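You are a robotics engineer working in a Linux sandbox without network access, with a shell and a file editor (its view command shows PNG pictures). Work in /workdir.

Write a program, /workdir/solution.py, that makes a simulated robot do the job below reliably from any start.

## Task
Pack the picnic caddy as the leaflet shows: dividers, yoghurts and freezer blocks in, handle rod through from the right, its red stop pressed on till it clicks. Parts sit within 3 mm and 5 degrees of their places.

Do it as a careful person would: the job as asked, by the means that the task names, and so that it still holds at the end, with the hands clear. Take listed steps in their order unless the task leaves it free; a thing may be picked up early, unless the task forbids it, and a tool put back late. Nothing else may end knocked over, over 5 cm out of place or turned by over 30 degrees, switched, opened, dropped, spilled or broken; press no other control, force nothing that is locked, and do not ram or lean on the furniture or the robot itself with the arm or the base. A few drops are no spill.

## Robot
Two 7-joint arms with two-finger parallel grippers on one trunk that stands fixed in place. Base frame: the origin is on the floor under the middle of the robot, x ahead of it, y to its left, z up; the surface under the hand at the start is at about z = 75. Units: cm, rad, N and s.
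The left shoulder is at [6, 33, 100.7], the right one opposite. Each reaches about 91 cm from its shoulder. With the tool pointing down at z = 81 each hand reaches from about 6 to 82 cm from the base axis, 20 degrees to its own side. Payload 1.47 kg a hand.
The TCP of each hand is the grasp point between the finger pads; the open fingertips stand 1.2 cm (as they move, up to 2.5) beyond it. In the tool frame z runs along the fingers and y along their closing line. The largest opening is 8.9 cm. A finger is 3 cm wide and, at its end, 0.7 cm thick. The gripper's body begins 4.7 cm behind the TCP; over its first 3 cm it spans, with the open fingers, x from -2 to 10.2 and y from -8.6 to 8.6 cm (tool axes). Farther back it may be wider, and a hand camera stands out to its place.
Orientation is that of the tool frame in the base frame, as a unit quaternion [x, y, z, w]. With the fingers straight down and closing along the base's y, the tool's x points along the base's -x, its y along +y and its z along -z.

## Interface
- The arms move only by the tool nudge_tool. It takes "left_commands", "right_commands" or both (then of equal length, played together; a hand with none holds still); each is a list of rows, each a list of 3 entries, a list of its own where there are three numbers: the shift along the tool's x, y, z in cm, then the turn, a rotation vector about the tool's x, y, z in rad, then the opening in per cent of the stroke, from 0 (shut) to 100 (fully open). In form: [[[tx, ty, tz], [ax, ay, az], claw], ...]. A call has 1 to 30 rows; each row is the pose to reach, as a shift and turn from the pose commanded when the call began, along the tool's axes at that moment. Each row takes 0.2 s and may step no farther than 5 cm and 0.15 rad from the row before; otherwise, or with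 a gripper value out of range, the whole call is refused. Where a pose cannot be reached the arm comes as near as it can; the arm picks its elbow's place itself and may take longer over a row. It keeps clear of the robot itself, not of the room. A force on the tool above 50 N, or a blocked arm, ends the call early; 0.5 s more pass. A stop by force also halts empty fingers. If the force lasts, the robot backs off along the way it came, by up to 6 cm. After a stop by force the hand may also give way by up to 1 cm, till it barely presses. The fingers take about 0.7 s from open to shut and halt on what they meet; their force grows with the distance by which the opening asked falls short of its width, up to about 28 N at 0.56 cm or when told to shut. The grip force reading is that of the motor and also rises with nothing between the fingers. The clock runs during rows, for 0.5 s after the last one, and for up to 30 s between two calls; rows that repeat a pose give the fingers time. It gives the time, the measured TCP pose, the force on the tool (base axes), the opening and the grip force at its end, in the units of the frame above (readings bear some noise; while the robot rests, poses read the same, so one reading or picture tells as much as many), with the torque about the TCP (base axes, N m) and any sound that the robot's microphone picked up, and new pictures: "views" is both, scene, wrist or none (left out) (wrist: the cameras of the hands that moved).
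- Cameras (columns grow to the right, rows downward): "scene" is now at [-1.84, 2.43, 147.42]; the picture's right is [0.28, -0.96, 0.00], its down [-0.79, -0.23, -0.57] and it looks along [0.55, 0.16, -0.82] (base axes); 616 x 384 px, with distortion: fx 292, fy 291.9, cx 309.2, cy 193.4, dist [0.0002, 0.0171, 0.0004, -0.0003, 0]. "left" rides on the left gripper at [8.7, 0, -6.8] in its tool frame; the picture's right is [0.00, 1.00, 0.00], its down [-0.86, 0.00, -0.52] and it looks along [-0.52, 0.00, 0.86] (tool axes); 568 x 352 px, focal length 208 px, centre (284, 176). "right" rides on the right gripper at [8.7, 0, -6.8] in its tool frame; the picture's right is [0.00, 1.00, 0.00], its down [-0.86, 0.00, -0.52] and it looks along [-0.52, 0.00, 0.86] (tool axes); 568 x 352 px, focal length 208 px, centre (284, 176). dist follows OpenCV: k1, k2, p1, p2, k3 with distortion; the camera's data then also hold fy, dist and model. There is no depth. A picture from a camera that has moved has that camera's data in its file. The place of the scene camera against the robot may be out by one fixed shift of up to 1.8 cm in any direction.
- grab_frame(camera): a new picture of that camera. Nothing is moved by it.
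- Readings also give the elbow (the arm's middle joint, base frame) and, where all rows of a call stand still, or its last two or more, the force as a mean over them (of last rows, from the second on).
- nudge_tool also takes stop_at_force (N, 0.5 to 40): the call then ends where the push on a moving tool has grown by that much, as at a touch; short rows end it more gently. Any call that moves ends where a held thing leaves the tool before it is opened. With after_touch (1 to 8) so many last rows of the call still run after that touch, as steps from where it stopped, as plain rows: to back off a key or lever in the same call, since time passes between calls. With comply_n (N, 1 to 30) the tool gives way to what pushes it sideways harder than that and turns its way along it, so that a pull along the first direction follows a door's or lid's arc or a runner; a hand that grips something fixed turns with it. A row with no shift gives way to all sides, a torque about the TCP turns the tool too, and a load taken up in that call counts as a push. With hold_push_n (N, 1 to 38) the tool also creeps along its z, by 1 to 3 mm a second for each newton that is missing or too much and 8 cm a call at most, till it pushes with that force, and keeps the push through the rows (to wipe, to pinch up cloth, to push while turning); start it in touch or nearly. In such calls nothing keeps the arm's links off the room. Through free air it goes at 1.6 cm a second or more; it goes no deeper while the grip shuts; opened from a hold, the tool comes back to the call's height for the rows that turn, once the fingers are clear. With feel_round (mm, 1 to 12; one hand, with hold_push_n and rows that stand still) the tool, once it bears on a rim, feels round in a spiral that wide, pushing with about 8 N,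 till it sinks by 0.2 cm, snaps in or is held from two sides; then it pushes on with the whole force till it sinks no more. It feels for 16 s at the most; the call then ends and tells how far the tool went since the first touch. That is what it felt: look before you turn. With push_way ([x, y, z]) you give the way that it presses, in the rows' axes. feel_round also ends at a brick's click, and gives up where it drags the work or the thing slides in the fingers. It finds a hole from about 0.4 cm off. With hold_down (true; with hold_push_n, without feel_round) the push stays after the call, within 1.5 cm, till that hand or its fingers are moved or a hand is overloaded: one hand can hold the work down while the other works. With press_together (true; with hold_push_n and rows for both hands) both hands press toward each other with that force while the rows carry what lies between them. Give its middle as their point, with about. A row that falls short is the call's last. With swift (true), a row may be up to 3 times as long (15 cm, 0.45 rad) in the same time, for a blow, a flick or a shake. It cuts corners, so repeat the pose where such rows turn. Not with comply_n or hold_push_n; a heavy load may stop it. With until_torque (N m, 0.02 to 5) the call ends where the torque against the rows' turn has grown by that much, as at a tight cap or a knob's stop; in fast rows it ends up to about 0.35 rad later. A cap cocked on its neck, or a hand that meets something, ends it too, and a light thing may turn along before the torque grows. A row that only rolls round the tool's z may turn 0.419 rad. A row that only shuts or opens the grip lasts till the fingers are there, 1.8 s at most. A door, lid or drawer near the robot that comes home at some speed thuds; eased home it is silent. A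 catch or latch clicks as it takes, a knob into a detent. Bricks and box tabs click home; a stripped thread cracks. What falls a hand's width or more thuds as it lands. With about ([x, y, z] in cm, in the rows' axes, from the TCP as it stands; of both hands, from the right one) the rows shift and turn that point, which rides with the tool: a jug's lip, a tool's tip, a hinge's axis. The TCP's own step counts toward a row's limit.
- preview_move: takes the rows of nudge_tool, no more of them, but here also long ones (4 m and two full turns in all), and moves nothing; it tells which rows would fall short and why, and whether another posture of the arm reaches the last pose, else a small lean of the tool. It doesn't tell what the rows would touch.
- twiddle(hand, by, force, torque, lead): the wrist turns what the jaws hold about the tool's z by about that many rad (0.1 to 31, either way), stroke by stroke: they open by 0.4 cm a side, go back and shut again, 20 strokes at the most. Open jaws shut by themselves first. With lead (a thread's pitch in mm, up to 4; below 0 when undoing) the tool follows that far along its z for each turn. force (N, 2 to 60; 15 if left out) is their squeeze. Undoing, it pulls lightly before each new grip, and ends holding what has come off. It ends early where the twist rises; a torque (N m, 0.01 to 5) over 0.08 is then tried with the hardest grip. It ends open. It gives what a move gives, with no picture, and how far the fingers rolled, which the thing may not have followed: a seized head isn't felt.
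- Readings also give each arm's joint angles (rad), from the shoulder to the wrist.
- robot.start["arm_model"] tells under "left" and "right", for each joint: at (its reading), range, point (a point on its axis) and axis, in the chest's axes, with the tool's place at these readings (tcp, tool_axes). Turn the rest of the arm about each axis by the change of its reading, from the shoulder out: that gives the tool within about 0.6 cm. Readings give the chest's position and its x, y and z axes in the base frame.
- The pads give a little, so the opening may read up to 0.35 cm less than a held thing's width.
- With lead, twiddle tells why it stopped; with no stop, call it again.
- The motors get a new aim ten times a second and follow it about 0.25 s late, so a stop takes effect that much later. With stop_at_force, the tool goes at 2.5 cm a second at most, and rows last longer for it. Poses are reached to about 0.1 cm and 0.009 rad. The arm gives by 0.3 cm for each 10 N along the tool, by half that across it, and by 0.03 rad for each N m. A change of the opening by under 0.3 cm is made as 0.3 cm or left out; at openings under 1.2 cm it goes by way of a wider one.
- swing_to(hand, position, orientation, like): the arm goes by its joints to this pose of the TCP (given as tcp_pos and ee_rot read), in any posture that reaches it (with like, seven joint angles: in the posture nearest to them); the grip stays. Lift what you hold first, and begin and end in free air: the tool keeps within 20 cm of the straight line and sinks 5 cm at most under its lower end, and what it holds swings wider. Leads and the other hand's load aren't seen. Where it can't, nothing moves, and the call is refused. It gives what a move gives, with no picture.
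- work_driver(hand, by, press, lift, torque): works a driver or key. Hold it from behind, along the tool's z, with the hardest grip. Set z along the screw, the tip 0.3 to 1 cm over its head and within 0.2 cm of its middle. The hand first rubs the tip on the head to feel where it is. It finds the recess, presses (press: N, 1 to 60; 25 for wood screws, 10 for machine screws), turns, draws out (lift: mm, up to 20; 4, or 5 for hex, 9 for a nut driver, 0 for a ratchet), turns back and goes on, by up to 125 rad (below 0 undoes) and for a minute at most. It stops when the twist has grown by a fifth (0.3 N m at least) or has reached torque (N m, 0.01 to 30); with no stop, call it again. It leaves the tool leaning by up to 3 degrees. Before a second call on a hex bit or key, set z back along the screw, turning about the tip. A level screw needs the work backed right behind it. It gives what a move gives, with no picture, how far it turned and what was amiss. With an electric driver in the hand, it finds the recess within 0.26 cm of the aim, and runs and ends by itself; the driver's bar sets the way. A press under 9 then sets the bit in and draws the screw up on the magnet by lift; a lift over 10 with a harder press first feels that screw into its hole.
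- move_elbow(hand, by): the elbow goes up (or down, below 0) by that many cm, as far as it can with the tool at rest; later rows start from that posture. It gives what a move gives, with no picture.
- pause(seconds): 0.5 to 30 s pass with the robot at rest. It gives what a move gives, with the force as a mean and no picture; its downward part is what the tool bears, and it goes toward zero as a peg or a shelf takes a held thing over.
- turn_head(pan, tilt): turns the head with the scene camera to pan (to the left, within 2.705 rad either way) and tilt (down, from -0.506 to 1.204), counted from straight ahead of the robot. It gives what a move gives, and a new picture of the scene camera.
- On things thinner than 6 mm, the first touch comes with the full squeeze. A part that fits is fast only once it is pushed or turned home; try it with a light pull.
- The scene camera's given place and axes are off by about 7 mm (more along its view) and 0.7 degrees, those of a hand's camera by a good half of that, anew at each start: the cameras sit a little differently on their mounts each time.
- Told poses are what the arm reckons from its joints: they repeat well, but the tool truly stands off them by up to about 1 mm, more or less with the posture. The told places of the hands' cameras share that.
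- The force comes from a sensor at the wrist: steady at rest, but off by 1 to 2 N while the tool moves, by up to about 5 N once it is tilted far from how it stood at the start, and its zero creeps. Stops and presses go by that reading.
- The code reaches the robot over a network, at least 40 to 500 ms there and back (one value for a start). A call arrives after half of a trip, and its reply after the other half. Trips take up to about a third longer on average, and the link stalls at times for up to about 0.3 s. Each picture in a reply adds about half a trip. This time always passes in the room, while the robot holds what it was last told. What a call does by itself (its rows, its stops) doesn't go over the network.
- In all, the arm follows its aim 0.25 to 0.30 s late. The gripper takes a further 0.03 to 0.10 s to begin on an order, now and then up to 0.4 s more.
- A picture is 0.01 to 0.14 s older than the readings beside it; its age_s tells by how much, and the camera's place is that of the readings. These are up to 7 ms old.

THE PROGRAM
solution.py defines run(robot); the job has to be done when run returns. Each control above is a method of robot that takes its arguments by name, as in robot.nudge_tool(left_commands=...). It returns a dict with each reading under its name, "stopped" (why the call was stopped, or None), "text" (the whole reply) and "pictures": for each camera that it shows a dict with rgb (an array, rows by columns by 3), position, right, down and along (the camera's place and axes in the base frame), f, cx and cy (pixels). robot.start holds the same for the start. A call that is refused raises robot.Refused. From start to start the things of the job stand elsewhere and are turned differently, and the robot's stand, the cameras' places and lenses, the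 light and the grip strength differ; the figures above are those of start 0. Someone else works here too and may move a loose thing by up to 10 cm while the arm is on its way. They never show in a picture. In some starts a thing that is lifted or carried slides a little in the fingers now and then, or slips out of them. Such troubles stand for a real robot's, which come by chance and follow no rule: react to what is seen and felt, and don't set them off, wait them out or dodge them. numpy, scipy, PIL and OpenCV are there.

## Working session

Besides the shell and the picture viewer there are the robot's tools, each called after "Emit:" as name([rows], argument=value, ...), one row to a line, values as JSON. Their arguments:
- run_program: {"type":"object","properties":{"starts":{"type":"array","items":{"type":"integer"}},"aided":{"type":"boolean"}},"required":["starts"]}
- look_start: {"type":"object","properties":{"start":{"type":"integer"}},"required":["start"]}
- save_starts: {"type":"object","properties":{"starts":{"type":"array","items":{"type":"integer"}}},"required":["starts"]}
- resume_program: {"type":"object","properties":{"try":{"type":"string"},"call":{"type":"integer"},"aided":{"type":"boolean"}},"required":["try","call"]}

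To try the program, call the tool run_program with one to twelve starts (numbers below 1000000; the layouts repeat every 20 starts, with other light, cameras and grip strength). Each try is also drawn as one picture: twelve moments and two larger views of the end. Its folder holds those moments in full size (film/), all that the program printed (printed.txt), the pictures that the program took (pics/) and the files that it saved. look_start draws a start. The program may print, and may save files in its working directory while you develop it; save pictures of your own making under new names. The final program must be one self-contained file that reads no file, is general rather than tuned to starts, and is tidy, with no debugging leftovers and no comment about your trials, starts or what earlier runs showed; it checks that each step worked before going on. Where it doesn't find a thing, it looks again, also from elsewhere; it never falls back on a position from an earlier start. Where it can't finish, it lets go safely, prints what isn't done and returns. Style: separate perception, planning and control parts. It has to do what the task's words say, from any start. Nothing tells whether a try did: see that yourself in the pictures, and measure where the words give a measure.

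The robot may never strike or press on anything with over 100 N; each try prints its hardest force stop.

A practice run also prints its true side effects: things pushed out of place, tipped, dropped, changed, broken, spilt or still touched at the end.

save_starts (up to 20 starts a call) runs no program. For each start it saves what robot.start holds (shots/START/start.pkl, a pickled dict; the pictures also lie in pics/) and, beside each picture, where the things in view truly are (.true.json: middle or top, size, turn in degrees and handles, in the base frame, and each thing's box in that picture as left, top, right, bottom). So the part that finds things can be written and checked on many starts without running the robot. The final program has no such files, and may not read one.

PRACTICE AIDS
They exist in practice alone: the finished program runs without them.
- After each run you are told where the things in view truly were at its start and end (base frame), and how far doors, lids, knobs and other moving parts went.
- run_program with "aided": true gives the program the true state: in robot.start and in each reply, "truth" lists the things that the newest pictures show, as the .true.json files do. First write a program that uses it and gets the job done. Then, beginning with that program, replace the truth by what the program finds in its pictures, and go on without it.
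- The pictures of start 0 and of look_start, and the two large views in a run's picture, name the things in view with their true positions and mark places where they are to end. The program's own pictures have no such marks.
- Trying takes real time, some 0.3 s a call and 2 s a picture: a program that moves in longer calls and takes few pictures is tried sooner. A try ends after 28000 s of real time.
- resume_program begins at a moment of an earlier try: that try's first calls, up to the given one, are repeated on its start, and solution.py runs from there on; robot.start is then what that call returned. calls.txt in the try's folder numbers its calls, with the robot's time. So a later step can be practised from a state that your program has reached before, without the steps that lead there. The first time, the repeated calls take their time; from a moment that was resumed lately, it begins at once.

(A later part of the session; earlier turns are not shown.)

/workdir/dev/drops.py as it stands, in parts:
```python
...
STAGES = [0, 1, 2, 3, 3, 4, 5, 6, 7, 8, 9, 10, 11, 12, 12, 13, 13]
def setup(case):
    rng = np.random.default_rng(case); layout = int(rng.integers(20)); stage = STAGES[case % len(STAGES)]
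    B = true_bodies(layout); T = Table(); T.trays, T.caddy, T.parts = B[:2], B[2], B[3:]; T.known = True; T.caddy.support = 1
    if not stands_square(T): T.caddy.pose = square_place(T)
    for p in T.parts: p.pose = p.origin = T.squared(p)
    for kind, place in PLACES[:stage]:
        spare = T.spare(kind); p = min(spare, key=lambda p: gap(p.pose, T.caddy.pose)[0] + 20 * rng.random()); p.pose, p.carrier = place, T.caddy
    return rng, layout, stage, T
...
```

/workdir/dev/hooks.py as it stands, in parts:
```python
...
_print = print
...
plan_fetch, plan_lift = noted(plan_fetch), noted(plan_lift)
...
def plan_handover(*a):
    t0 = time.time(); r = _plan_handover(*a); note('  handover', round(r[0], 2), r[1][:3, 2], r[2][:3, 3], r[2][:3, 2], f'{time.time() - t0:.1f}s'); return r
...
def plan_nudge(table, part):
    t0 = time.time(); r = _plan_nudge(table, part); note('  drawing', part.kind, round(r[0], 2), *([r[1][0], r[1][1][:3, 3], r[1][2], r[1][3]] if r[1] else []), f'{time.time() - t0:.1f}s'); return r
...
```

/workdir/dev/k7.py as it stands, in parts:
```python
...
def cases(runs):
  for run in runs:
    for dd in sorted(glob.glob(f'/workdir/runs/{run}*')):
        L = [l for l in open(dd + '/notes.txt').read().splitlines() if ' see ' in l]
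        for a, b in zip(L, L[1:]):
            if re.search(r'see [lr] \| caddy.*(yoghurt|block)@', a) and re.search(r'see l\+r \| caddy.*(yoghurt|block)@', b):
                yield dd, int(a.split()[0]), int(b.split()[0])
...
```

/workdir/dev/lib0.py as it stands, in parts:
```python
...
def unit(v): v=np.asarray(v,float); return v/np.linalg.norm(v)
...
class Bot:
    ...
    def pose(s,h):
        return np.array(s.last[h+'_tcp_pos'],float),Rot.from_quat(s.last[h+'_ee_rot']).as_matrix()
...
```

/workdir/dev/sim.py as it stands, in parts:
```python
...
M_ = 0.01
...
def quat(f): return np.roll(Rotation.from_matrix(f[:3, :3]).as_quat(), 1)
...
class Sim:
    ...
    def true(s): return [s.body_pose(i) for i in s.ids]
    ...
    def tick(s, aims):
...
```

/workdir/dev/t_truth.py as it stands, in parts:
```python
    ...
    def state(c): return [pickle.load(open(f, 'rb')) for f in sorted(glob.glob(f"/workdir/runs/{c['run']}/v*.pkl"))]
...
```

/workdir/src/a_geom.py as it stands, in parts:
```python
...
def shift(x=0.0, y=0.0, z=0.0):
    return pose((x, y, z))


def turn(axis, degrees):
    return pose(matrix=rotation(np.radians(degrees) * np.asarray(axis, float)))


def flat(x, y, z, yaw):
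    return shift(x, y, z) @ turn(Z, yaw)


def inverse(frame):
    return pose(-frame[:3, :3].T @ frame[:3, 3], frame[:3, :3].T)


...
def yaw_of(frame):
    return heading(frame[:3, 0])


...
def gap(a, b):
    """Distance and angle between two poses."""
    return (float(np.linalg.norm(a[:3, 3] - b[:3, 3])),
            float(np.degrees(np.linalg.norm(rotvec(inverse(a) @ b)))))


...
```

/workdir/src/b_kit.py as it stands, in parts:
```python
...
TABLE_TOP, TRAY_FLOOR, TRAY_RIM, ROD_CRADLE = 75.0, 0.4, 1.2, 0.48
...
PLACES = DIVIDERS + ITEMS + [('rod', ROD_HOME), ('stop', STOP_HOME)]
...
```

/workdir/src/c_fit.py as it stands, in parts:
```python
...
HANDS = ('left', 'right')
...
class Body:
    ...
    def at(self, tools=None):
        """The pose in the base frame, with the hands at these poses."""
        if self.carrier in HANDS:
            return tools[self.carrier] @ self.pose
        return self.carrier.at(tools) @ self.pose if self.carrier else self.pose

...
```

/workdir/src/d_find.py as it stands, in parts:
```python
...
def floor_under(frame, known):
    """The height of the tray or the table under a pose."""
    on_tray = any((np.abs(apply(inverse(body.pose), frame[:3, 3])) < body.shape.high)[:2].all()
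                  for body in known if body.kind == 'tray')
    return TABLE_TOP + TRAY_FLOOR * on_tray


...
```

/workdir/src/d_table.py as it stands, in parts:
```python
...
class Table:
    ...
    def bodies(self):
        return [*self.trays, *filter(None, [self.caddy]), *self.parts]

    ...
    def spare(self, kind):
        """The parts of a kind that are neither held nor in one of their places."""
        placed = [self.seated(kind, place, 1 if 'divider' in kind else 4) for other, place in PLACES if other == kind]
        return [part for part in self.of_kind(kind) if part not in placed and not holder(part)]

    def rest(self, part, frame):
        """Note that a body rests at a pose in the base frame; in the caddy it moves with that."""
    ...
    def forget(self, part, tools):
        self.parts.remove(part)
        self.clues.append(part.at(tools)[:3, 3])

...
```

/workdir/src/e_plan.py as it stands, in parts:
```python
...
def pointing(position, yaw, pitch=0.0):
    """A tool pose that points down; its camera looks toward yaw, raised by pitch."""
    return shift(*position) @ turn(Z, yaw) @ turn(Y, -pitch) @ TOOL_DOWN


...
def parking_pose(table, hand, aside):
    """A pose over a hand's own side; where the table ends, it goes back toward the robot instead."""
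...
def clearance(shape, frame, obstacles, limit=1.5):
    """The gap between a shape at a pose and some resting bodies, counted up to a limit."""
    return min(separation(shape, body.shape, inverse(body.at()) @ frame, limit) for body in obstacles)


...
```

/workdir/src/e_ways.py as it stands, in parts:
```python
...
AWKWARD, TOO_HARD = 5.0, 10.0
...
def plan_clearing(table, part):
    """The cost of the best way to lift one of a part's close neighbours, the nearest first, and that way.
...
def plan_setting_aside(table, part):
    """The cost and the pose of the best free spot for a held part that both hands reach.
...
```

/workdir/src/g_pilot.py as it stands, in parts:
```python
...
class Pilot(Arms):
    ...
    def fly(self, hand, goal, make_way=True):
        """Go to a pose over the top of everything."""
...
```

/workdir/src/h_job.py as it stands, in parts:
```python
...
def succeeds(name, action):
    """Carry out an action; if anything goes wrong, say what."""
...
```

View /workdir/runs/062_start1057/film.png

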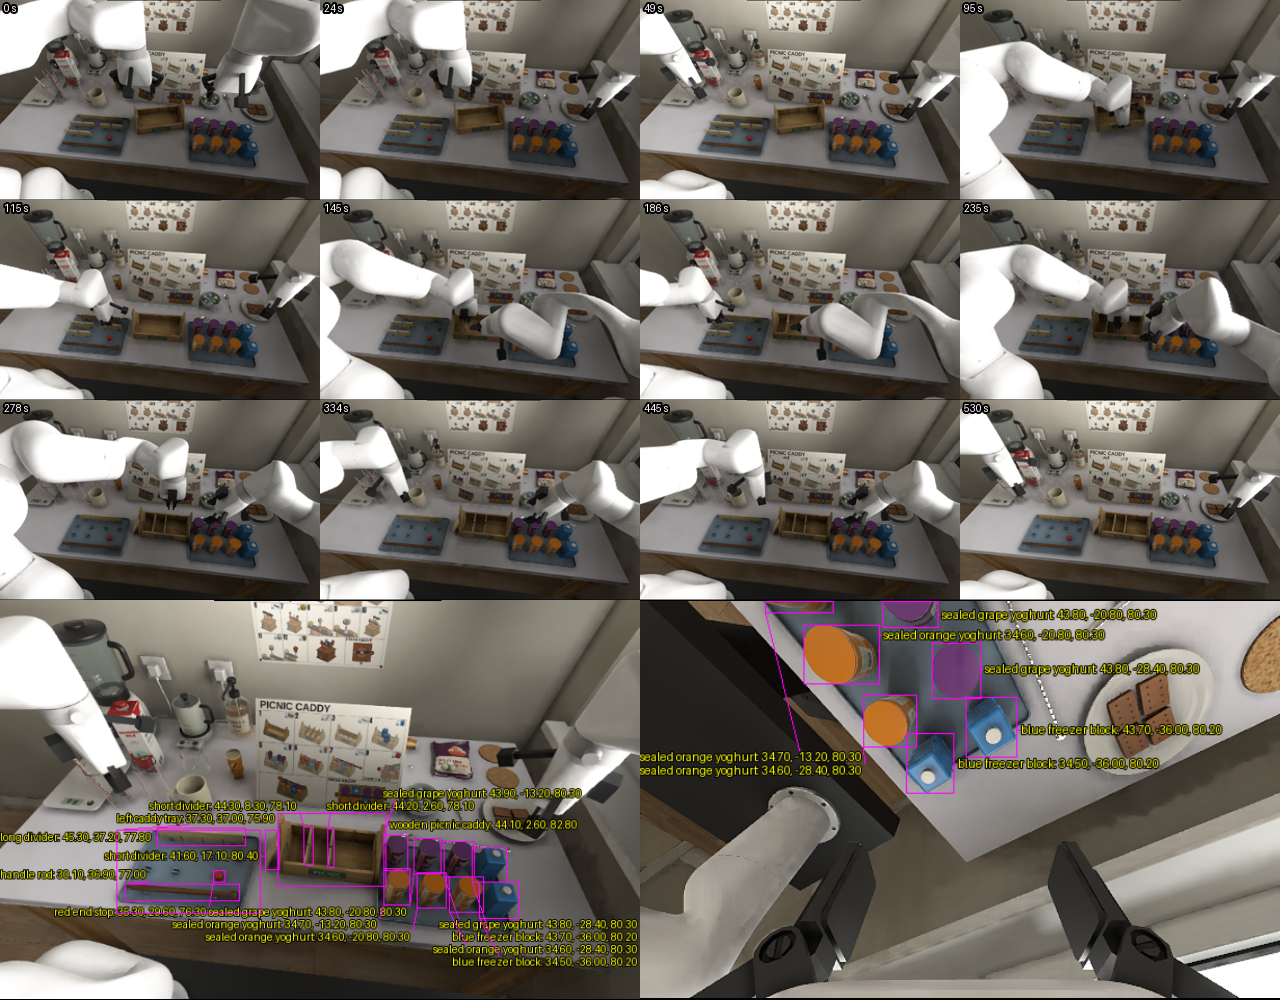

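```bash
cd /workdir && cat dev/drops.py; cat runs/062_start1057/calls.txt | sed -n '125,175p' | cut -c1-150
```

```text
"""usage: drops.py tag case...   A case number picks layout, stage and where on its way the part slips; /tmp/sim/tag/case has the logs."""
import os, sys
exec(open('/workdir/dev/lib1.py').read().replace('/workdir/src/', os.environ.get('SRC', '/workdir/src/')))
exec(open('/workdir/dev/sim.py').read())
hooks = open('/workdir/dev/hooks.py').read().replace("    if a not in SAID: _print", "    if 0: _print").replace("    overlay(views)\n    note('  see'", "    note('  see'")
hooks = hooks.replace("        tr = [t for t in (Trace(v, b,", "        continue\n        tr = [t for t in (Trace(v, b,")
exec(hooks)
class Over(BaseException): pass
STAGES = [0, 1, 2, 3, 3, 4, 5, 6, 7, 8, 9, 10, 11, 12, 12, 13, 13]
def setup(case):
    rng = np.random.default_rng(case); layout = int(rng.integers(20)); stage = STAGES[case % len(STAGES)]
    B = true_bodies(layout); T = Table(); T.trays, T.caddy, T.parts = B[:2], B[2], B[3:]; T.known = True; T.caddy.support = 1
    if not stands_square(T): T.caddy.pose = square_place(T)
    for p in T.parts: p.pose = p.origin = T.squared(p)
    for kind, place in PLACES[:stage]:
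        spare = T.spare(kind); p = min(spare, key=lambda p: gap(p.pose, T.caddy.pose)[0] + 20 * rng.random()); p.pose, p.carrier = place, T.caddy
    return rng, layout, stage, T
def play_case(case, tag):
    global SPY
    rng, layout, stage, T = setup(case); os.makedirs(f'/tmp/sim/{tag}/{case}', exist_ok=True); os.chdir(f'/tmp/sim/{tag}/{case}'); os.system('rm -f *')
    S = Sim(layout, T.bodies, T.frame, case, {h: parking_pose(T, h, 0) for h in HANDS}); SPY = Spy(S); SPY.n = 41; J = Job(SPY); J.table = J.pilot.table = T
    kind, place = PLACES[stage]; t0 = time.time(); state = dict(left=rng.uniform(3, 14) if rng.random() < .4 else rng.uniform(10, 38 if kind == 'stop' else 60), dropped=False, seen=False); said = []
    if case >= 5000:
        i = min((i for i, p in enumerate(T.bodies) if p in T.spare(kind)), key=lambda i: rng.random()); state['dropped'] = True; state['which'] = i; f = T.bodies[i].pose @ UPSIDE_DOWN
        if kind == 'stop': f = moved(f, np.r_[rng.uniform(-1, 2), rng.uniform(-4, 4), 0])
        a = S.m.jnt_qposadr[S.m.body_jntadr[S.ids[i]]]; S.d.qpos[a:a + 7] = np.r_[f[:3, 3] * M_ + (0, 0, .0003), quat(f)]; T.bodies[i].doubts = 1; [S.tick({}) for _ in range(30)]; note('LIES'); J.recover()
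    if case >= 1000: state['left'] = rng.uniform(6, 24)
    def on_tick(h, way):
        state['left'] -= way; part = T.held_by(h)
        late = part and np.linalg.norm((S.tool(h) - T.caddy.pose @ place @ inverse(part.pose))[:2, 3]) < (1 if kind != 'stop' else 5)
        if (state['left'] < 0 or late) and not state['dropped']:
            state['dropped'] = True; S.slip_width = S.opening(h); S.slip(h, True); note('DROP', apply(inverse(T.caddy.pose), S.tool(h)[:3, 3]))
            state['which'] = min((i for i, k in enumerate(S.kinds) if k == part.kind), key=lambda i: np.linalg.norm((S.true()[i] - S.tool(h))[:3, 3]))
            S.kick = S.ids[state['which']], np.r_[rng.normal(0, .05, 2), 0, rng.normal(0, 1.2, 3)]
    S.on_tick = on_tick if not os.environ.get('NODROP') else None
    def where(i):
        f = S.true()[i]; c = inverse(S.true()[2]) @ f; t = inverse(S.frame) @ f
        zone = 'floor' if t[2, 3] < -2 else 'caddy' if (np.abs(c[:2, 3]) < (12.5, 7)).all() else next((n + ' tray' for n, g in zip('LR', S.true()) if (np.abs((inverse(g) @ f)[:2, 3]) < (15, 10.5)).all()), 'table')
        return f'{zone} {(c if zone == "caddy" else t)[:3, 3].round(1)} tilt {angle_between(f[:3, 2], Z):.0f}'
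    recover = J.recover
    def recover_():
        if state['dropped'] and not state['seen']:
            for _ in range(150): S.tick({})
            state['seen'] = where(state['which']); note('LIES', state['seen']); spot = S.true()[state['which']][:3, 3]
            cv2.imwrite('drop.png', S.snapshot(spot)); pickle.dump((S.kinds, S.true(), state['which']), open('drop.pkl', 'wb'))
            if any(f[2, 3] < 70 for f in S.true()): state['seen'] += ' FLOOR'; raise Over
        said.append(1)
        if time.time() - t0 > 330: raise Over
        recover()
    J.recover = recover_; steps = J.steps(); steps = steps[2:14] + steps[15:16]
    def stop_step():
        stop = J.fetch_stop(); J.pilot.fly('left', J.pilot.holding(stop, stop_place(4))); J.pilot.watch('right', (-3, -20, 23), (-14, 0, 13)); J.pilot.align(stop, stop_place(2.5), ACROSS_THE_ROD, 0.1, 3)
    steps.append(('stop', stop_step, False)); last = stage; ok = True
    try:
        while True:
            ok = J.attempt(*steps[last][:2])
            strays = [p for p in T.parts if p.kind not in ('rod', 'stop') and p in T.spare(p.kind) and (p.carrier or p.pose[2, 2] < .97)]
            if not ok or last >= 11 or not (strays or T.missing()): break
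            last += 1
        if ok and 4 <= stage < 12 and last == 11: ok = J.attempt('inspect', J.inspect)
    except Over: ok = False
    C = inverse(S.true()[2]); bad = [k for k, p in PLACES[:last + 1] if min(misfit(k, C @ f, p if k != 'stop' else stop_place(2.5)) for kk, f in zip(S.kinds, S.true()) if kk == k) > (1.3 if last >= 11 else 3)]
    cv2.imwrite('end.png', S.snapshot(S.true()[state.get('which', 2)][:3, 3]))
    _print(case, 'FLOOR' if 'FLOOR' in str(state['seen']) else 'ok' if ok and not bad else 'FAIL', f'L{layout} s{stage}', kind, '|', state['seen'], '| troubles', len(said), 'calls', SPY.n - 41, f'F{S.hardest:.0f}', f'{time.time() - t0:.0f}s', bad[:2] or '', flush=True)
if __name__ == '__main__':
    for case in map(int, sys.argv[2:]):
        try: play_case(case, sys.argv[1])
        except Exception: _print(case, 'CRASH', traceback.format_exc()[-700:], flush=True)
125 224.1 s grab_frame
126 225.4 s nudge_tool
127 225.4 s grab_frame
128 225.6 s grab_frame
129 228.9 s nudge_tool
130 234.8 s nudge_tool
131 236.0 s nudge_tool
132 237.8 s nudge_tool
133 237.9 s grab_frame
134 238.0 s grab_frame
135 239.9 s nudge_tool
136 241.1 s nudge_tool
137 246.8 s nudge_tool
138 249.6 s nudge_tool
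139 249.7 s grab_frame
140 250.8 s nudge_tool
141 253.4 s nudge_tool
142 254.8 s nudge_tool
143 256.4 s nudge_tool
144 260.9 s nudge_tool
145 263.9 s nudge_tool
146 266.5 s nudge_tool
147 266.5 s grab_frame
148 266.7 s grab_frame
149 270.2 s nudge_tool
150 273.4 s nudge_tool
151 277.1 s nudge_tool
152 278.3 s nudge_tool
153 278.4 s grab_frame
154 278.5 s grab_frame
155 278.6 s grab_frame
156 286.3 s nudge_tool
157 286.4 s grab_frame
158 290.3 s nudge_tool
159 290.3 s grab_frame
160 294.6 s nudge_tool
161 294.7 s grab_frame
162 299.0 s nudge_tool
163 299.1 s grab_frame
164 308.7 s nudge_tool
165 308.8 s grab_frame
166 313.1 s nudge_tool
167 313.2 s grab_frame
168 317.4 s nudge_tool
169 317.5 s grab_frame
170 321.4 s nudge_tool
171 321.5 s grab_frame
172 334.1 s nudge_tool
173 334.2 s grab_frame
174 338.1 s nudge_tool
175 338.2 s grab_frame
```

```bash
cd /workdir && cat src/f_arms.py; sed -n 40,80p src/b_kit.py
```

```text
# ======================================================================================
# Control: the arms
# ======================================================================================

class Arms:
    """Moves the hands to poses in the base frame and keeps the latest readings."""

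    def __init__(self, robot):
        self.robot, self.state = robot, robot.start
        self.asked = self.openings
        self.clicked = False

    @property
    def tools(self):
        return {hand: pose(self.state[f'{hand}_tcp_pos'], Rotation.from_quat(self.state[f'{hand}_ee_rot']).as_matrix())
                for hand in HANDS}

    @property
    def openings(self):
        return {hand: float(self.state[f'{hand}_opening']) for hand in HANDS}

    @property
    def elbows(self):
        return {hand: np.array(self.state[f'{hand}_elbow'], float) for hand in HANDS}

    def note(self, reply):
        self.state = reply
        self.clicked |= any(word in str(reply.get('heard')) for word in ('snap', 'click'))
        return reply['stopped']

    def rows(self, hand, steps):
        claw = float(np.clip(100 * self.asked[hand] / FULL_OPENING, 0, 100))
        return {f'{hand}_commands': [[step[:3, 3].tolist(), rotvec(step).tolist(), claw] for step in steps]}

    def send(self, hand, steps, **options):
        """One call, with poses relative to the commanded one; tells why it was stopped, if so."""
        return self.note(self.robot.nudge_tool(**self.rows(hand, steps), **options))

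    def advance_both(self, way):
        """Shift both hands by this much along their own x axes, away from their cameras."""
        steps = [shift(x=-part) for part in np.linspace(0, way, 4 + int(abs(way) / 0.3))[1:]]
        return self.note(self.robot.nudge_tool(**self.rows('left', steps), **self.rows('right', steps)))

    def follow(self, hand, poses, **options):
        origin = self.tools[hand]
        poses = line(origin, poses[0], 4.5)[:-1] + poses
        while poses:
            count = 1
            while count < min(30, len(poses)) and gap(origin, poses[count])[1] < 165:
                count += 1
            stopped = self.send(hand, [inverse(origin) @ frame for frame in poses[:count]], **options)
            if stopped:
                return stopped
            origin, poses = poses[count - 1], poses[count:]
        return None

    def go(self, hand, goal, step=2.0, **options):
        """Move in a straight line through free air."""
        self.arrive(hand, goal, self.follow(hand, line(self.tools[hand], goal, step) + [goal], **options))

    def land(self, hand, goal):
        """Go down to a pose, ready to stop at anything that has been put in the way."""
        if np.greater(gap(self.tools[hand], goal), (0.3, 1)).any():
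            self.go(hand, goal, 1.0, stop_at_force=10)

    def arrive(self, hand, goal, stopped, slack=1):
        distance, angle = gap(self.tools[hand], goal)
        if stopped or distance > slack or angle > 4 * slack:
            raise Trouble(f'the {hand} hand fell short by {distance:.1f} cm ({stopped or "out of reach"})')

    def feel(self, hand, goal, force, step=0.15):
        """Move in a straight line till the push has grown by the force; tells whether it did."""
        held = self.holds(hand)
        stopped = self.follow(hand, line(self.tools[hand], goal, step), stop_at_force=force)
        if held and not self.holds(hand) or stopped and 'force' not in stopped:
            raise Trouble(f'the {hand} hand was stopped ({stopped})')
        return bool(stopped)

    def holds(self, hand):
        return self.openings[hand] - self.asked[hand] > 0.12

    def grip(self, hand, opening):
        """Ask for an opening; gives the one that the fingers came to."""
        self.asked[hand] = opening
        self.send(hand, [np.eye(4)] * 2)
        return self.openings[hand]

    def force(self, hand):
        return np.array(self.state[f'{hand}_wrist_force'], float)

    def turning(self, hand, goal):
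        """Roughly the change of yaw toward a pose that keeps the last joint within its range."""
        return SIDES[hand] * (posture(hand, goal)[2] - np.degrees(self.state[f'{hand}_joint angles'][6]))

    def limbs(self, hand):
        return limbs(hand, self.tools[hand], self.openings[hand], self.elbows[hand])

    def raise_elbow(self, hand):
        """The elbow strays as the hand moves and turns; bring it back on top, away from the room."""
        wanted, elbow = posture(hand, self.tools[hand])[1], self.elbows[hand]
        if np.linalg.norm(elbow - wanted) > 10 and elbow[2] < wanted[2] - 1:
            self.note(self.robot.move_elbow(hand=hand, by=float(wanted[2] - elbow[2] + 1)))

    def wound_up(self, hand):
        """Whether the shoulder has turned nearly to its end, as it may when the elbow passes over it."""
        return abs(self.state[f'{hand}_joint angles'][0]) > (2.8 if self.holds(hand) else 2.3)

    def unwind(self, hand):
        """Turn the shoulder back, with the hand in open air."""
        position, orientation, angles = (self.state[f'{hand}_{key}'] for key in ('tcp_pos', 'ee_rot', 'joint angles'))
        like = [-float(np.radians(bearing(hand, position))), 0.0, 0.0, *angles[3:]]
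        self.note(self.robot.swing_to(hand=hand, position=position, orientation=orientation, like=like))

    def travel(self, hand, poses):
        """Follow a long path through free air, minding the elbow on the way."""
        while poses:
            start = self.tools[hand]
            count = next((i for i, frame in enumerate(poses[:-6]) if gap(start, frame)[1] > 95), len(poses))
            self.arrive(hand, poses[count - 1], self.follow(hand, poses[:count]), 3)
            self.raise_elbow(hand)
            poses = poses[count:]

def divider_shape(length, slots, side):
    """A plate along x, with slots from its middle to its upper (side 1) or lower edge."""
    faces, edge, slot = np.array([-0.5, 0.5]) * DIVIDER_THICKNESS, side * DIVIDER_HEIGHT / 2, 0.29
    stops = [-length / 2 - slot, *slots, length / 2 + slot]
    teeth = [box((a + slot, b - slot), faces, (0, edge)) for a, b in zip(stops, stops[1:])]
    return Shape([box((-length / 2, length / 2), faces, (0, -edge))] + teeth, 0.3)


def tray_shape():
    outline = [(15 - 1.2 * (1 - c), 10.5 - 1.2 * (1 - s)) for c, s, _ in ring(1, 0, 12)[:4]]
    floor = [(i * x, j * y, z) for x, y in outline for i in (-1, 1) for j in (-1, 1) for z in (0, TRAY_FLOOR)]
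    rims = [box((-14, 14), (s * 10.1, s * 10.5), (0, TRAY_RIM)) for s in (-1, 1)]
    rims += [box((s * 14.6, s * 15), (-9.5, 9.5), (0, TRAY_RIM)) for s in (-1, 1)]
    return Shape([floor] + rims, 1.0)


def clips_shape():
    """What holds the dividers and the rod on the left tray."""
    clips = [(x, 3.2, 0.65) for x in (-11.1, -3.7, 3.7, 11.1)] + [(x, -1.8, 0.65) for x in (-11.1, -3.7)]
    clips += [(x, y, half) for x in (-8.4, 8.4) for y, half in ((8.0, 0.65), (-7.2, 1.15))]
    return Shape([box((x - 0.7, x + 0.7), (y - half, y + half), (0, 2.0)) for x, y, half in clips], 0.7)


def backdrop_shape():
    """The room kept for the leaflet, which leans back, and for the crockery and whatever else stands beside it."""
    slabs = [[(x, y, z) for x in (-18, 18) for z in (low, low + 7) for y in (22 + 0.42 * z, 45)]
             for low in range(0, 28, 7)]
    sides = [box((18 * s, 80 * s), (y, 45), (0, z)) for s in (-1, 1) for y, z in ((22, 18), (25.5, 28))]
    return Shape(slabs + sides + [box((-45, -31), (15, 45), (0, 9.5))], 20)


def yoghurt_shape(*radii):
    return turned_shape(list(zip(radii, (-4.9, -3.65, -1.65, -0.3, 1.5, 3.4, 4.9))), (0, 6), 0.4)


SHAPES = {
    'caddy': caddy_shape(),
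    'tray': tray_shape(),
    'clips': clips_shape(),
    'backdrop': backdrop_shape(),
```

```bash
cd /workdir && cat dev/sim.py | cut -c1-260 | head -120; ls dev
```

```text
"""A rough local stand-in for the robot: floating grippers, my own shapes, a tiny rasteriser."""
import mujoco, os
M_ = 0.01
def fm(a): return ' '.join(f'{x:.5f}' for x in np.ravel(a))
def quat(f): return np.roll(Rotation.from_matrix(f[:3, :3]).as_quat(), 1)
def lathe(profile, n=24): return np.vstack([ring(r, z, n) for r, z in profile])
def slices(profile, n=24): return [lathe(p, n) for p in zip(profile, profile[1:]) if p[1][1] > p[0][1]]
def caddy_solids():
    out = []
    for c in SHAPES['caddy'].corners:
        if c[:, 2].max() < 15: out.append(c); continue
        xs = c[:, 0].min(), c[:, 0].max(); out.append(box(xs, (-1.72, 1.72), (11, 13.0)))
        a = np.arange(13) * np.pi / 6
        R = lambda t: 1.74 if np.sin(t) >= -1e-6 else min(1.72 / max(abs(np.cos(t)), 1e-6), 2.0)
        for t, u in zip(a, a[1:]): out.append(np.array([(x, r * np.cos(w), HOLE_HEIGHT + r * np.sin(w)) for x in xs for w in (t, u) for r in (0.765, R(w))]))
    return out
def clip_solids():
    out = []
    for c in SHAPES['clips'].corners:
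        x, y = c[:, :2].mean(0); half = c[:, 1].max() - y; xs = (x - .6, x + .6)
        if half < 1: out += [box(xs, (y + s * .3, y + s * .62), (0, 1.6)) for s in (-1, 1)]
        else: out += [box(xs, (y + s * .78, y + s * 1.1), (0, 1.9)) for s in (-1, 1)] + [box(xs, (y - .8, y + .8), (0, 1.33))]
    return out
WHITE = (225, 222, 215)
def looks(kind):
    S = SHAPES[kind]
    if kind == 'caddy': return [(c, (196, 152, 92)) for c in caddy_solids()]
    if 'divider' in kind: return [(c, (205, 182, 135)) for c in S.corners]
    if kind == 'freezer block': return list(zip(S.corners, [(50, 135, 200), WHITE]))
    if 'yoghurt' in kind:
        col = (135, 50, 140) if 'grape' in kind else (228, 135, 35); p = S.profile
        p = [p[0], (p[0][0] + .06, -4.3), *p[1:-1], (p[-1][0], 4.3), (p[-1][0], 4.55), p[-1]]
        return [(c, WHITE if i in (0, 7) else col if i == 8 else ('label', col)) for i, c in enumerate(slices(p))]
    if kind == 'rod': return [(c, (115, 72, 48)) for c in slices(S.profile, 16)]
    if kind == 'stop': return [(c, (200, 45, 42)) for c in slices(S.profile, 20)] + [(lathe([(.42, -.91), (.42, 0)], 12), (60, 12, 12))]
    return [(c, (112, 135, 152)) for c in S.corners]
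MASS = {'caddy': .36, 'tray': .35, 'short divider': .016, 'long divider': .032, 'freezer block': .14, 'grape yoghurt': .12, 'orange yoghurt': .12, 'rod': .028, 'stop': .008}
class Facets:
    def __init__(s, corners, colour, rng):
        s.v = np.asarray(corners, float); h = ConvexHull(s.v); eq, idx = np.unique(h.equations.round(3), axis=0, return_inverse=True); s.polys = []; s.eq = []
        for k, e in enumerate(eq):
            i = np.unique(h.simplices[idx.ravel() == k]); p = s.v[i] - s.v[i].mean(0); a = unit(p[0]); b = np.cross(e[:3], a)
            s.polys.append(i[np.argsort(np.arctan2(p @ b, p @ a))]); s.eq.append(h.equations[idx.ravel() == k][0])
        s.eq = np.array(s.eq)
        if colour[0] == 'label':
            w = rng.random(len(eq))[:, None]; s.col = np.where(w < .2, WHITE, np.array(colour[1]) * np.where(w > .85, .55, .9))
        else: s.col = np.tile(colour, (len(eq), 1)).astype(float)
def render(things, cam, f, size, inside, rng, k=2):
    W, H = size[0] * k, size[1] * k; f = f * k; c = np.array([W, H]) / 2 - .5
    inv = np.full((H, W), 1 / 400, 'f4'); lab = np.zeros((H, W), np.int32); cols = [np.array([[120, 112, 100.]])]; n = 1; back = inverse(cam); light = back[:3, :3] @ unit([-.4, .25, 1])
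    for F, frame in things:
        T = back @ frame; v = apply(T, F.v)
        if v[:, 2].max() < 1: continue
        N = F.eq[:, :3] @ T[:3, :3].T; d = F.eq[:, 3] - N @ T[:3, 3]; front = np.nonzero(d > 1e-3)[0]; polys = {}
        if v[:, 2].min() > 1:
            p = v[:, :2] / v[:, 2:] * f + c; lo, hi = p.min(0), p.max(0)
            if (hi < 0).any() or lo[0] >= W or lo[1] >= H: continue
            polys = {j: p[F.polys[j]] for j in front}
        else:
            for j in front:
                q = v[F.polys[j]]; out = []
                for a, b in zip(q, np.roll(q, -1, 0)):
                    if a[2] >= 1: out.append(a)
                    if (a[2] >= 1) != (b[2] >= 1): out.append(a + (b - a) * (1 - a[2]) / (b[2] - a[2]))
                if len(out) > 2: out = np.array(out); polys[j] = out[:, :2] / out[:, 2:] * f + c
            if not polys: continue
            p = np.vstack(list(polys.values())); lo, hi = p.min(0), p.max(0)
        x0, y0 = np.maximum(lo.astype(int) - 1, 0); x1, y1 = np.minimum(hi.astype(int) + 2, (W, H))
        if x1 <= x0 or y1 <= y0: continue
        own = np.zeros((y1 - y0, x1 - x0), np.uint8)
        for j, q in polys.items(): cv2.fillConvexPoly(own, ((q - (x0, y0)) * 16).round().astype(np.int32), int(j) + 1, cv2.LINE_8, 4)
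        yy, xx = np.nonzero(own); j = own[yy, xx] - 1; yy += y0; xx += x0; P = (-N / np.where(d > 1e-3, d, 1)[:, None]).astype('f4')
        z = np.clip(P[j, 0] * ((xx - c[0]) / f) + P[j, 1] * ((yy - c[1]) / f) + P[j, 2], 1 / v[:, 2].max(), 1 / max(1, v[:, 2].min())); w = z > inv[yy, xx]
        inv[yy[w], xx[w]] = z[w]; lab[yy[w], xx[w]] = j[w].astype(np.int32) + n; n += len(N)
        cols.append(F.col * (.56 + .38 * np.maximum(N @ light, -.1) + .12 * np.maximum(-N[:, 2], 0))[:, None])
    im = cv2.resize(np.vstack(cols).astype('f4')[lab], size, interpolation=cv2.INTER_AREA); z = 1 / inv[::k, ::k]
    g = (np.stack(np.meshgrid(np.arange(size[0]), np.arange(size[1])), -1).astype('f4') * k - c.astype('f4')) / f
    T = (inverse(inside) @ cam).astype('f4'); p = np.dstack([g * z[..., None], z]) @ T[:3, :3].T + T[:3, 3]
    shade = np.where((np.abs(p[..., 0]) < 11.7) & (np.abs(p[..., 1]) < 5.95), np.clip(.42 + .58 * (p[..., 2] - .7) / 5, .42, 1), 1)
    zc = np.minimum(z, 90); shade = shade * (1 - .3 * np.clip((zc - cv2.GaussianBlur(zc, (0, 0), 5)) / 1.5, 0, 1))
    return np.clip(cv2.GaussianBlur(im * shade[..., None].astype('f4'), (0, 0), .55) + rng.normal(0, 2.5, im.shape), 0, 255).astype(np.uint8)

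class Sim:
    class Refused(Exception): pass
    DT = 0.002
    def __init__(s, layout, bodies, table_frame, seed=0, tools=None):
        s.rng = rng = np.random.default_rng(seed); s.kinds = [b.kind for b in bodies]; s.assets = []; s.st0 = pickle.load(open(f'/workdir/shots/{layout}/start.pkl', 'rb')); s.frame = F = table_frame
        def geom(c, extra=''):
            c = np.asarray(c, float) * M_; lo, hi = c.min(0), c.max(0)
            if len(c) == 8 and np.all(np.isclose(c, lo) | np.isclose(c, hi)): return f'<geom type="box" pos="{fm((lo + hi) / 2)}" size="{fm((hi - lo) / 2)}" {extra}/>'
            if len(c) == 34: return f'<geom type="capsule" fromto="0 0 -.1165 0 0 .12" size=".00675" {extra}/>'
            s.assets.append(f'<mesh name="m{len(s.assets)}" vertex="{fm(c)}"/>'); return f'<geom type="mesh" mesh="m{len(s.assets) - 1}" {extra}/>'
        def at(f): return f'pos="{fm(f[:3, 3] * M_)}" quat="{fm(quat(f))}"'
        room = [(box((-85, 85), (-14.5, 50), (-4, 0)), (222, 220, 224)), (box((-300, 300), (-200, 200), (-80, -75)), (120, 92, 66)),
                ([(x, y, z) for x in (-20, 21) for y, z in ((23, 0), (36.5, 26.6), (40, 0))], (235, 232, 222)),
                (lathe([(3.8, 0), (4.0, 9.0)], 16) + (-36.5 + rng.uniform(-2, 2), 19.5 + rng.uniform(-1.5, 1.5), 0), (215, 208, 180)), (lathe([(3, 0), (6, 5)], 16) + (28, 27, 0), WHITE)]
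        xml = f'<body name="room" {at(F)}>' + ''.join(geom(c) for c, _ in room) + '</body>'
        s.room = [(Facets(c, col, rng), F) for c, col in room]; s.visual = []
        for i, b in enumerate(bodies):
            look = looks(b.kind) + ([(c, (112, 135, 152)) for c in clip_solids()] if i == 0 else []); solids = [c for c, _ in look]
            if 'yoghurt' in b.kind: solids = [lathe(b.shape.profile, 20)]
            if b.kind == 'rod': solids = [lathe([(.3, -13.5), (.41, -13.38), (.41, -12)], 12), lathe([(.55, -12.4), (.675, -12.27), (.675, 12.2)], 16), lathe([(1.125, 12.1), (1.125, 13.15), (.8, 13.5)], 16)]
            if 'divider' in b.kind: solids = [box((c[:, 0].min() + .09, c[:, 0].max() - .09), (-.23, .23), (c[:, 2].min(), c[:, 2].max())) for c in solids]
            if b.kind == 'rod': solids[1] = lathe([(.675, -12.3), (.675, 12.2)], 17); solids.append(lathe([(.5, -12.4), (.65, -12.25), (.65, -11.6)], 16))
            if b.kind == 'stop': solids = [lathe(b.shape.profile, 20)]
            density = MASS[b.kind] / sum(ConvexHull(c).volume for c in solids) * 1e6
            xml += f'<body name="b{i}" {at(moved(b.at(), .01 * Z))}><joint type="free" damping="{2e-5 * MASS[b.kind] / .1}"/>' + ''.join(geom(c, f'density="{density}"' + (' condim="6" friction=".55 .003 .0004"' if b.shape.profile else '')) for c in solids) + '
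            s.visual.append([Facets(c, col, rng) for c, col in look])
        tools = tools or Arms(type('R', (), dict(start=s.st0))).tools; act = eq = ''
        half = np.linspace(0, 4.45, 20); poly = np.polyfit(half * M_, [(fingertip(2 * h) - fingertip(3.5)) * M_ for h in half], 4)[::-1]; G = gripper_corners(3.5)
        for h, bit in zip(HANDS, (2, 4)):
            ct = f'contype="{bit}" conaffinity="{7 - bit}" mass="0"'
            xml += f'<body name="t{h}" mocap="true" {at(tools[h])}><site name="t{h}"/></body><body name="{h}" {at(tools[h])} gravcomp="1" sleep="never"><freejoint/><site name="{h}"/><inertial pos="0 0 -.02" mass="2" diaginertia=".03 .03 .03"/>' + ''.join(geom(
            for n, sg in enumerate((-1, 1)):
                xml += f'<body name="{h}{n}" gravcomp="1"><inertial pos="0 0 0" mass=".1" diaginertia="1e-4 1e-4 1e-4"/><joint name="{h}{n}" type="slide" axis="0 {sg} 0" range="0 .0445" damping="60" armature="1"/><joint name="{h}z{n}" type="slide" axis="0 0 1"
                xml += geom(np.array(G[n]) - (0, sg * 1.75, 0), ct + f' name="pad{h}{n}" priority="1" condim="4" friction="1 .006 .0001"') + ''.join(geom(np.array(c) - (0, sg * 1.75, 0), ct) for c in G[2 + 2 * n:4 + 2 * n]) + '</body>'
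                eq += f'<joint joint1="{h}z{n}" joint2="{h}{n}" polycoef="{" ".join(map(str, poly))}" solref=".004 1" solimp=".99 .999 .001"/>'
                act += f'<position name="{h}{n}" joint="{h}{n}" kp="10000" forcerange="-26 26"/>'
            eq += f'<joint joint1="{h}0" joint2="{h}1" solref=".004 1" solimp=".99 .999 .001"/>'; xml += '</body>'
            for g, kp, kv in zip(np.eye(6), (6600, 6600, 3300, 33, 33, 33), (300, 300, 200, 2, 2, 2)): act += f'<position site="{h}" refsite="t{h}" gear="{fm(g)}" kp="{kp}" kv="{kv}"/>'
allmock.sh
any.cfg
ba.py
batch.sh
build.py
c1.py
c10.py
c2.py
c3.py
c4.py
c5.py
c6.py
c7.py
c8.py
c9.py
camstats.pkl
cfg.py
crop.py
drop.py
drop2.py
drops.py
ed.py
err_src.py
feat.pkl
final_err.py
from.cfg
he_left14.npy
he_right14.npy
hooks.py
jumps.py
k1.py
k10.py
k11.py
k12.py
k13.py
k14.py
k15.py
k16.py
k17.py
k2.py
k20.py
k21.py
k22.py
k23.py
k24.py
k25.py
k26.py
k3.py
k4.py
k5.py
k6.py
k7.py
k8.py
k9.py
lib0.py
lib1.py
m1.py
m10.py
m11.py
m12.py
m14.pkl
m2.py
m3.py
m4.py
m5.py
m6.py
m7.py
m8.py
m9.py
marks.py
meas.py
measure.py
mock.py
mont.py
moved.py
p1.py
p2.py
p3.py
p4.py
place_err.py
prof.py
q1.py
r1.py
r2.py
r3.py
reach.py
reach2.py
rect.py
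s1.py
sim.py
sn.sh
survey.py
t1.py
t2.py
t3.py
t4.py
t5.py
t_any.py
t_far.py
t_from.py
t_peek.py
t_slip.py
t_truth.py
t_unwind.py
truth.cfg
views.py
w1.py
who_moved.py
```

```bash
cd /workdir && export OMP_NUM_THREADS=1 OPENBLAS_NUM_THREADS=1 && python - <<'E'
import sys; sys.path.insert(0,'dev'); from ed import F
with F('dev/drops.py') as f:
    f.sub("stage = STAGES[case % len(STAGES)]\n","stage = STAGES[case % len(STAGES)] if case < 10000 else case % 4\n")
    f.sub("def play_case(case, tag):","""def toss(case, rng, S, T, kind, place):
    part = min(T.spare(kind), key=lambda p: gap(p.pose, T.caddy.pose)[0] + 20 * rng.random()); i = T.bodies.index(part); u = rng.uniform(-.25, 1); end = T.caddy.pose @ place
    p = part.pose[:3, 3] + max(u, 0) * (end - part.pose)[:3, 3]; p[2] = TABLE_TOP + (rng.uniform(5.5, 13) if u < 0 else np.interp(u, (0, .4), (13.5, 20.5)))
    f = flat(*p, yaw_of(part.pose) + max(u, 0) * (rng.choice([-90, 90]) if 'short' in kind else rng.choice([18, 18, 198, -162]))) @ turn(X, rng.normal(0, 6)) @ turn(Y, rng.normal(0, 12))
    if case == 10002: f = T.caddy.pose @ shift(-14.6, -2.3, 5.45) @ turn(Z, 10) @ turn(Y, -69) @ turn(X, 90)
    j = S.m.body_jntadr[S.ids[i]]; a = S.m.jnt_qposadr[j]; S.d.qpos[a:a + 7] = np.r_[f[:3, 3] * M_, quat(f)]; a = S.m.jnt_dofadr[j]
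    if case != 10002: S.d.qvel[a:a + 6] = np.r_[rng.normal(0, .05, 2) + (u > 0) * .1 * unit((end - part.pose)[:2, 3]), 0, rng.normal(0, 1.2, 3)]
    for _ in range(120): S.tick({})
    return i, f
def play_case(case, tag):""")
    f.sub("    if case >= 5000:\n","""    if case >= 10000:
        state['which'], f = toss(case, rng, S, T, kind, place); state['dropped'] = True; p = T.bodies[state['which']]; p.pose = f; T.forget(p, None); J.pilot.fly('left', pointing(f[:3, 3] * (1, 1, 0) + 99 * Z, 90))
    elif case >= 5000:
""")
    f.sub("    try:\n        while True:","    try:\n        if case >= 10000: succeeds('recover', J.recover)\n        while True:")
E
cat > dev/toss.py <<'E'
"""usage: toss.py first last  -> /tmp/toss/case.pkl with settled poses"""
import sys; __name__='x'; exec(open('/workdir/dev/drops.py').read()); os.makedirs('/tmp/toss',exist_ok=True); os.chdir('/tmp/toss')
for case in range(*map(int,sys.argv[1:3])):
    rng, layout, stage, T = setup(case); S = Sim(layout, T.bodies, T.frame, case, {h: parking_pose(T, h, 0) for h in HANDS})
    i,_=toss(case,rng,S,T,*PLACES[stage]); pickle.dump((i,S.true()),open(f'/tmp/toss/{case}.pkl','wb'))
E
time (python dev/toss.py 10000 10100 & python dev/toss.py 10100 10200; wait); ls /tmp/toss | wc -l
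```

```text
200
real	0m46.664s
user	1m28.744s
sys	0m0.692s
```

```bash
cd /workdir && export OMP_NUM_THREADS=1 OPENBLAS_NUM_THREADS=1 && cat > dev/tossplan.py <<'E'
"""usage: tossplan.py cases..."""
import sys; __name__='x'; exec(open('/workdir/dev/drops.py').read()); os.chdir('/tmp/toss')
def load(case):
    rng, layout, stage, T = setup(case); i,true=pickle.load(open(f'/tmp/toss/{case}.pkl','rb')); part=T.bodies[i]
    for b,f in list(zip(T.bodies,true))[3:]: T.rest(b,f)
    kind,place=PLACES[stage]
    for k,pl in PLACES[stage:3] if 'short' in kind else ():
        others=[p for p in T.spare(kind) if p is not part and p.at()[2,2]>.97 and clearance(p.shape,p.at(),[part])>.15]
        if others: others[0].pose,others[0].carrier=pl,T.caddy
        else: place=pl; break
    return layout,stage,T,part,place
if sys.argv[0].endswith('tossplan.py'):
  for case in map(int,sys.argv[1:]):
    layout,stage,T,part,place=load(case); f=part.at(); t=inverse(T.frame)@f; t0=time.time()
    if t[2,3]<-1: _print(case,'FLOOR'); continue
    if part not in T.spare(part.kind): _print(case,'SEATED'); continue
    zone='caddy' if part.carrier else 'tray' if floor_under(f,T.trays)>TABLE_TOP else 'table'
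    cost,way=plan_fetch(T,[part],place); more=''; verdict='easy' if cost<AWKWARD else 'awkward' if cost<TOO_HARD else 'HARD'
    if cost>AWKWARD:
        c,n=plan_clearing(T,part)[0],plan_nudge(T,part)[0]; more+=f' clear {c:.1f} nudge {n:.1f}'
        if cost>TOO_HARD and min(c,n)<TOO_HARD: verdict='room'
    if cost<2*TOO_HARD and inverse(way.grip)[2,2]>-.7:
        part.pose,part.carrier=inverse(way.grip),way.hand; h=plan_handover(T,part,place)[0]; more+=f' handover {h:.1f}'
        if h>AWKWARD: verdict+='+BADHAND'; more+=f' aside {plan_setting_aside(T,part)[0]:.1f}'
    _print(case,verdict,f'L{layout}',part.kind[:5],zone,t[:3,3].round(1),'up',f[2,:3].round(2),f'cost {cost:.1f}',more,f'{time.time()-t0:.0f}s',flush=True)
E
time (seq 10000 10199 | xargs -P2 -n25 python dev/tossplan.py > /tmp/toss/plan0.txt 2>&1); awk '{print $2}' /tmp/toss/plan0.txt | sort | uniq -c; grep -v " easy L" /tmp/toss/plan0.txt | sort -k2,2 -k5,5
```

```text
     16 
     16 "/workdir/dev/tossplan.py",
     16 "<string>",
      8 'NoneType'
      8 (most
      8 b,f
      8 f=part.at();
                                             ~~~~~~^^^^^
                                             ~~~~~~^^^^^
                                             ~~~~~~^^^^^
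                                             ~~~~~~^^^^^
                                             ~~~~~~^^^^^
                                             ~~~~~~^^^^^
                                             ~~~~~~^^^^^
                                             ~~~~~~^^^^^
                              ~~~~^^^^^^
                              ~~~~^^^^^^
                              ~~~~^^^^^^
                              ~~~~^^^^^^
                              ~~~~^^^^^^
                              ~~~~^^^^^^
                              ~~~~^^^^^^
                              ~~~~^^^^^^
  File "/workdir/dev/tossplan.py", line 14, in <module>
  File "/workdir/dev/tossplan.py", line 14, in <module>
  File "/workdir/dev/tossplan.py", line 14, in <module>
  File "/workdir/dev/tossplan.py", line 14, in <module>
  File "/workdir/dev/tossplan.py", line 14, in <module>
  File "/workdir/dev/tossplan.py", line 14, in <module>
  File "/workdir/dev/tossplan.py", line 14, in <module>
  File "/workdir/dev/tossplan.py", line 14, in <module>
  File "/workdir/dev/tossplan.py", line 5, in load
  File "/workdir/dev/tossplan.py", line 5, in load
  File "/workdir/dev/tossplan.py", line 5, in load
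  File "/workdir/dev/tossplan.py", line 5, in load
  File "/workdir/dev/tossplan.py", line 5, in load
  File "/workdir/dev/tossplan.py", line 5, in load
  File "/workdir/dev/tossplan.py", line 5, in load
  File "/workdir/dev/tossplan.py", line 5, in load
  File "<string>", line 77, in g
  File "<string>", line 77, in g
  File "<string>", line 77, in g
  File "<string>", line 77, in g
  File "<string>", line 77, in g
  File "<string>", line 77, in g
  File "<string>", line 77, in g
  File "<string>", line 77, in g
  File "<string>", line 85, in <lambda>
  File "<string>", line 85, in <lambda>
  File "<string>", line 85, in <lambda>
  File "<string>", line 85, in <lambda>
  File "<string>", line 85, in <lambda>
  File "<string>", line 85, in <lambda>
  File "<string>", line 85, in <lambda>
  File "<string>", line 85, in <lambda>
AttributeError: 'NoneType' object has no attribute 'n'
AttributeError: 'NoneType' object has no attribute 'n'
AttributeError: 'NoneType' object has no attribute 'n'
AttributeError: 'NoneType' object has no attribute 'n'
AttributeError: 'NoneType' object has no attribute 'n'
AttributeError: 'NoneType' object has no attribute 'n'
AttributeError: 'NoneType' object has no attribute 'n'
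AttributeError: 'NoneType' object has no attribute 'n'
Traceback (most recent call last):
Traceback (most recent call last):
Traceback (most recent call last):
Traceback (most recent call last):
Traceback (most recent call last):
Traceback (most recent call last):
Traceback (most recent call last):
Traceback (most recent call last):
real	0m2.404s
user	0m4.125s
sys	0m0.443s
```

```bash
cd /workdir && export OMP_NUM_THREADS=1 OPENBLAS_NUM_THREADS=1 && sed -i "s|os.chdir('/tmp/toss')$|os.chdir('/tmp/toss'); note=lambda *a: None|" dev/tossplan.py && time (seq 10000 10199 | timeout 560 xargs -P2 -n25 python dev/tossplan.py > /tmp/toss/plan0.txt 2>&1); awk '{print $2}' /tmp/toss/plan0.txt | sort | uniq -c; grep -v " easy L" /tmp/toss/plan0.txt | sort -k2,2 -k5,5 | head -70
```

```text
     16 
     16 "/workdir/dev/tossplan.py",
     16 "<string>",
      8 'NoneType'
      8 (most
      8 b,f
      8 f=part.at();
                                             ~~~~~~^^^^^
                                             ~~~~~~^^^^^
                                             ~~~~~~^^^^^
                                             ~~~~~~^^^^^
                                             ~~~~~~^^^^^
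                                             ~~~~~~^^^^^
                                             ~~~~~~^^^^^
                                             ~~~~~~^^^^^
                              ~~~~^^^^^^
                              ~~~~^^^^^^
                              ~~~~^^^^^^
                              ~~~~^^^^^^
                              ~~~~^^^^^^
                              ~~~~^^^^^^
                              ~~~~^^^^^^
                              ~~~~^^^^^^
  File "/workdir/dev/tossplan.py", line 14, in <module>
  File "/workdir/dev/tossplan.py", line 14, in <module>
  File "/workdir/dev/tossplan.py", line 14, in <module>
  File "/workdir/dev/tossplan.py", line 14, in <module>
  File "/workdir/dev/tossplan.py", line 14, in <module>
  File "/workdir/dev/tossplan.py", line 14, in <module>
  File "/workdir/dev/tossplan.py", line 14, in <module>
  File "/workdir/dev/tossplan.py", line 14, in <module>
  File "/workdir/dev/tossplan.py", line 5, in load
  File "/workdir/dev/tossplan.py", line 5, in load
  File "/workdir/dev/tossplan.py", line 5, in load
  File "/workdir/dev/tossplan.py", line 5, in load
  File "/workdir/dev/tossplan.py", line 5, in load
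  File "/workdir/dev/tossplan.py", line 5, in load
  File "/workdir/dev/tossplan.py", line 5, in load
  File "/workdir/dev/tossplan.py", line 5, in load
  File "<string>", line 77, in g
  File "<string>", line 77, in g
  File "<string>", line 77, in g
  File "<string>", line 77, in g
  File "<string>", line 77, in g
  File "<string>", line 77, in g
  File "<string>", line 77, in g
  File "<string>", line 77, in g
  File "<string>", line 85, in <lambda>
  File "<string>", line 85, in <lambda>
  File "<string>", line 85, in <lambda>
  File "<string>", line 85, in <lambda>
  File "<string>", line 85, in <lambda>
  File "<string>", line 85, in <lambda>
  File "<string>", line 85, in <lambda>
  File "<string>", line 85, in <lambda>
AttributeError: 'NoneType' object has no attribute 'n'
AttributeError: 'NoneType' object has no attribute 'n'
AttributeError: 'NoneType' object has no attribute 'n'
AttributeError: 'NoneType' object has no attribute 'n'
AttributeError: 'NoneType' object has no attribute 'n'
AttributeError: 'NoneType' object has no attribute 'n'
AttributeError: 'NoneType' object has no attribute 'n'
AttributeError: 'NoneType' object has no attribute 'n'
Traceback (most recent call last):
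Traceback (most recent call last):
Traceback (most recent call last):
Traceback (most recent call last):
Traceback (most recent call last):
Traceback (most recent call last):
Traceback (most recent call last):
Traceback (most recent call last):
real	0m2.631s
user	0m4.450s
sys	0m0.457s
```

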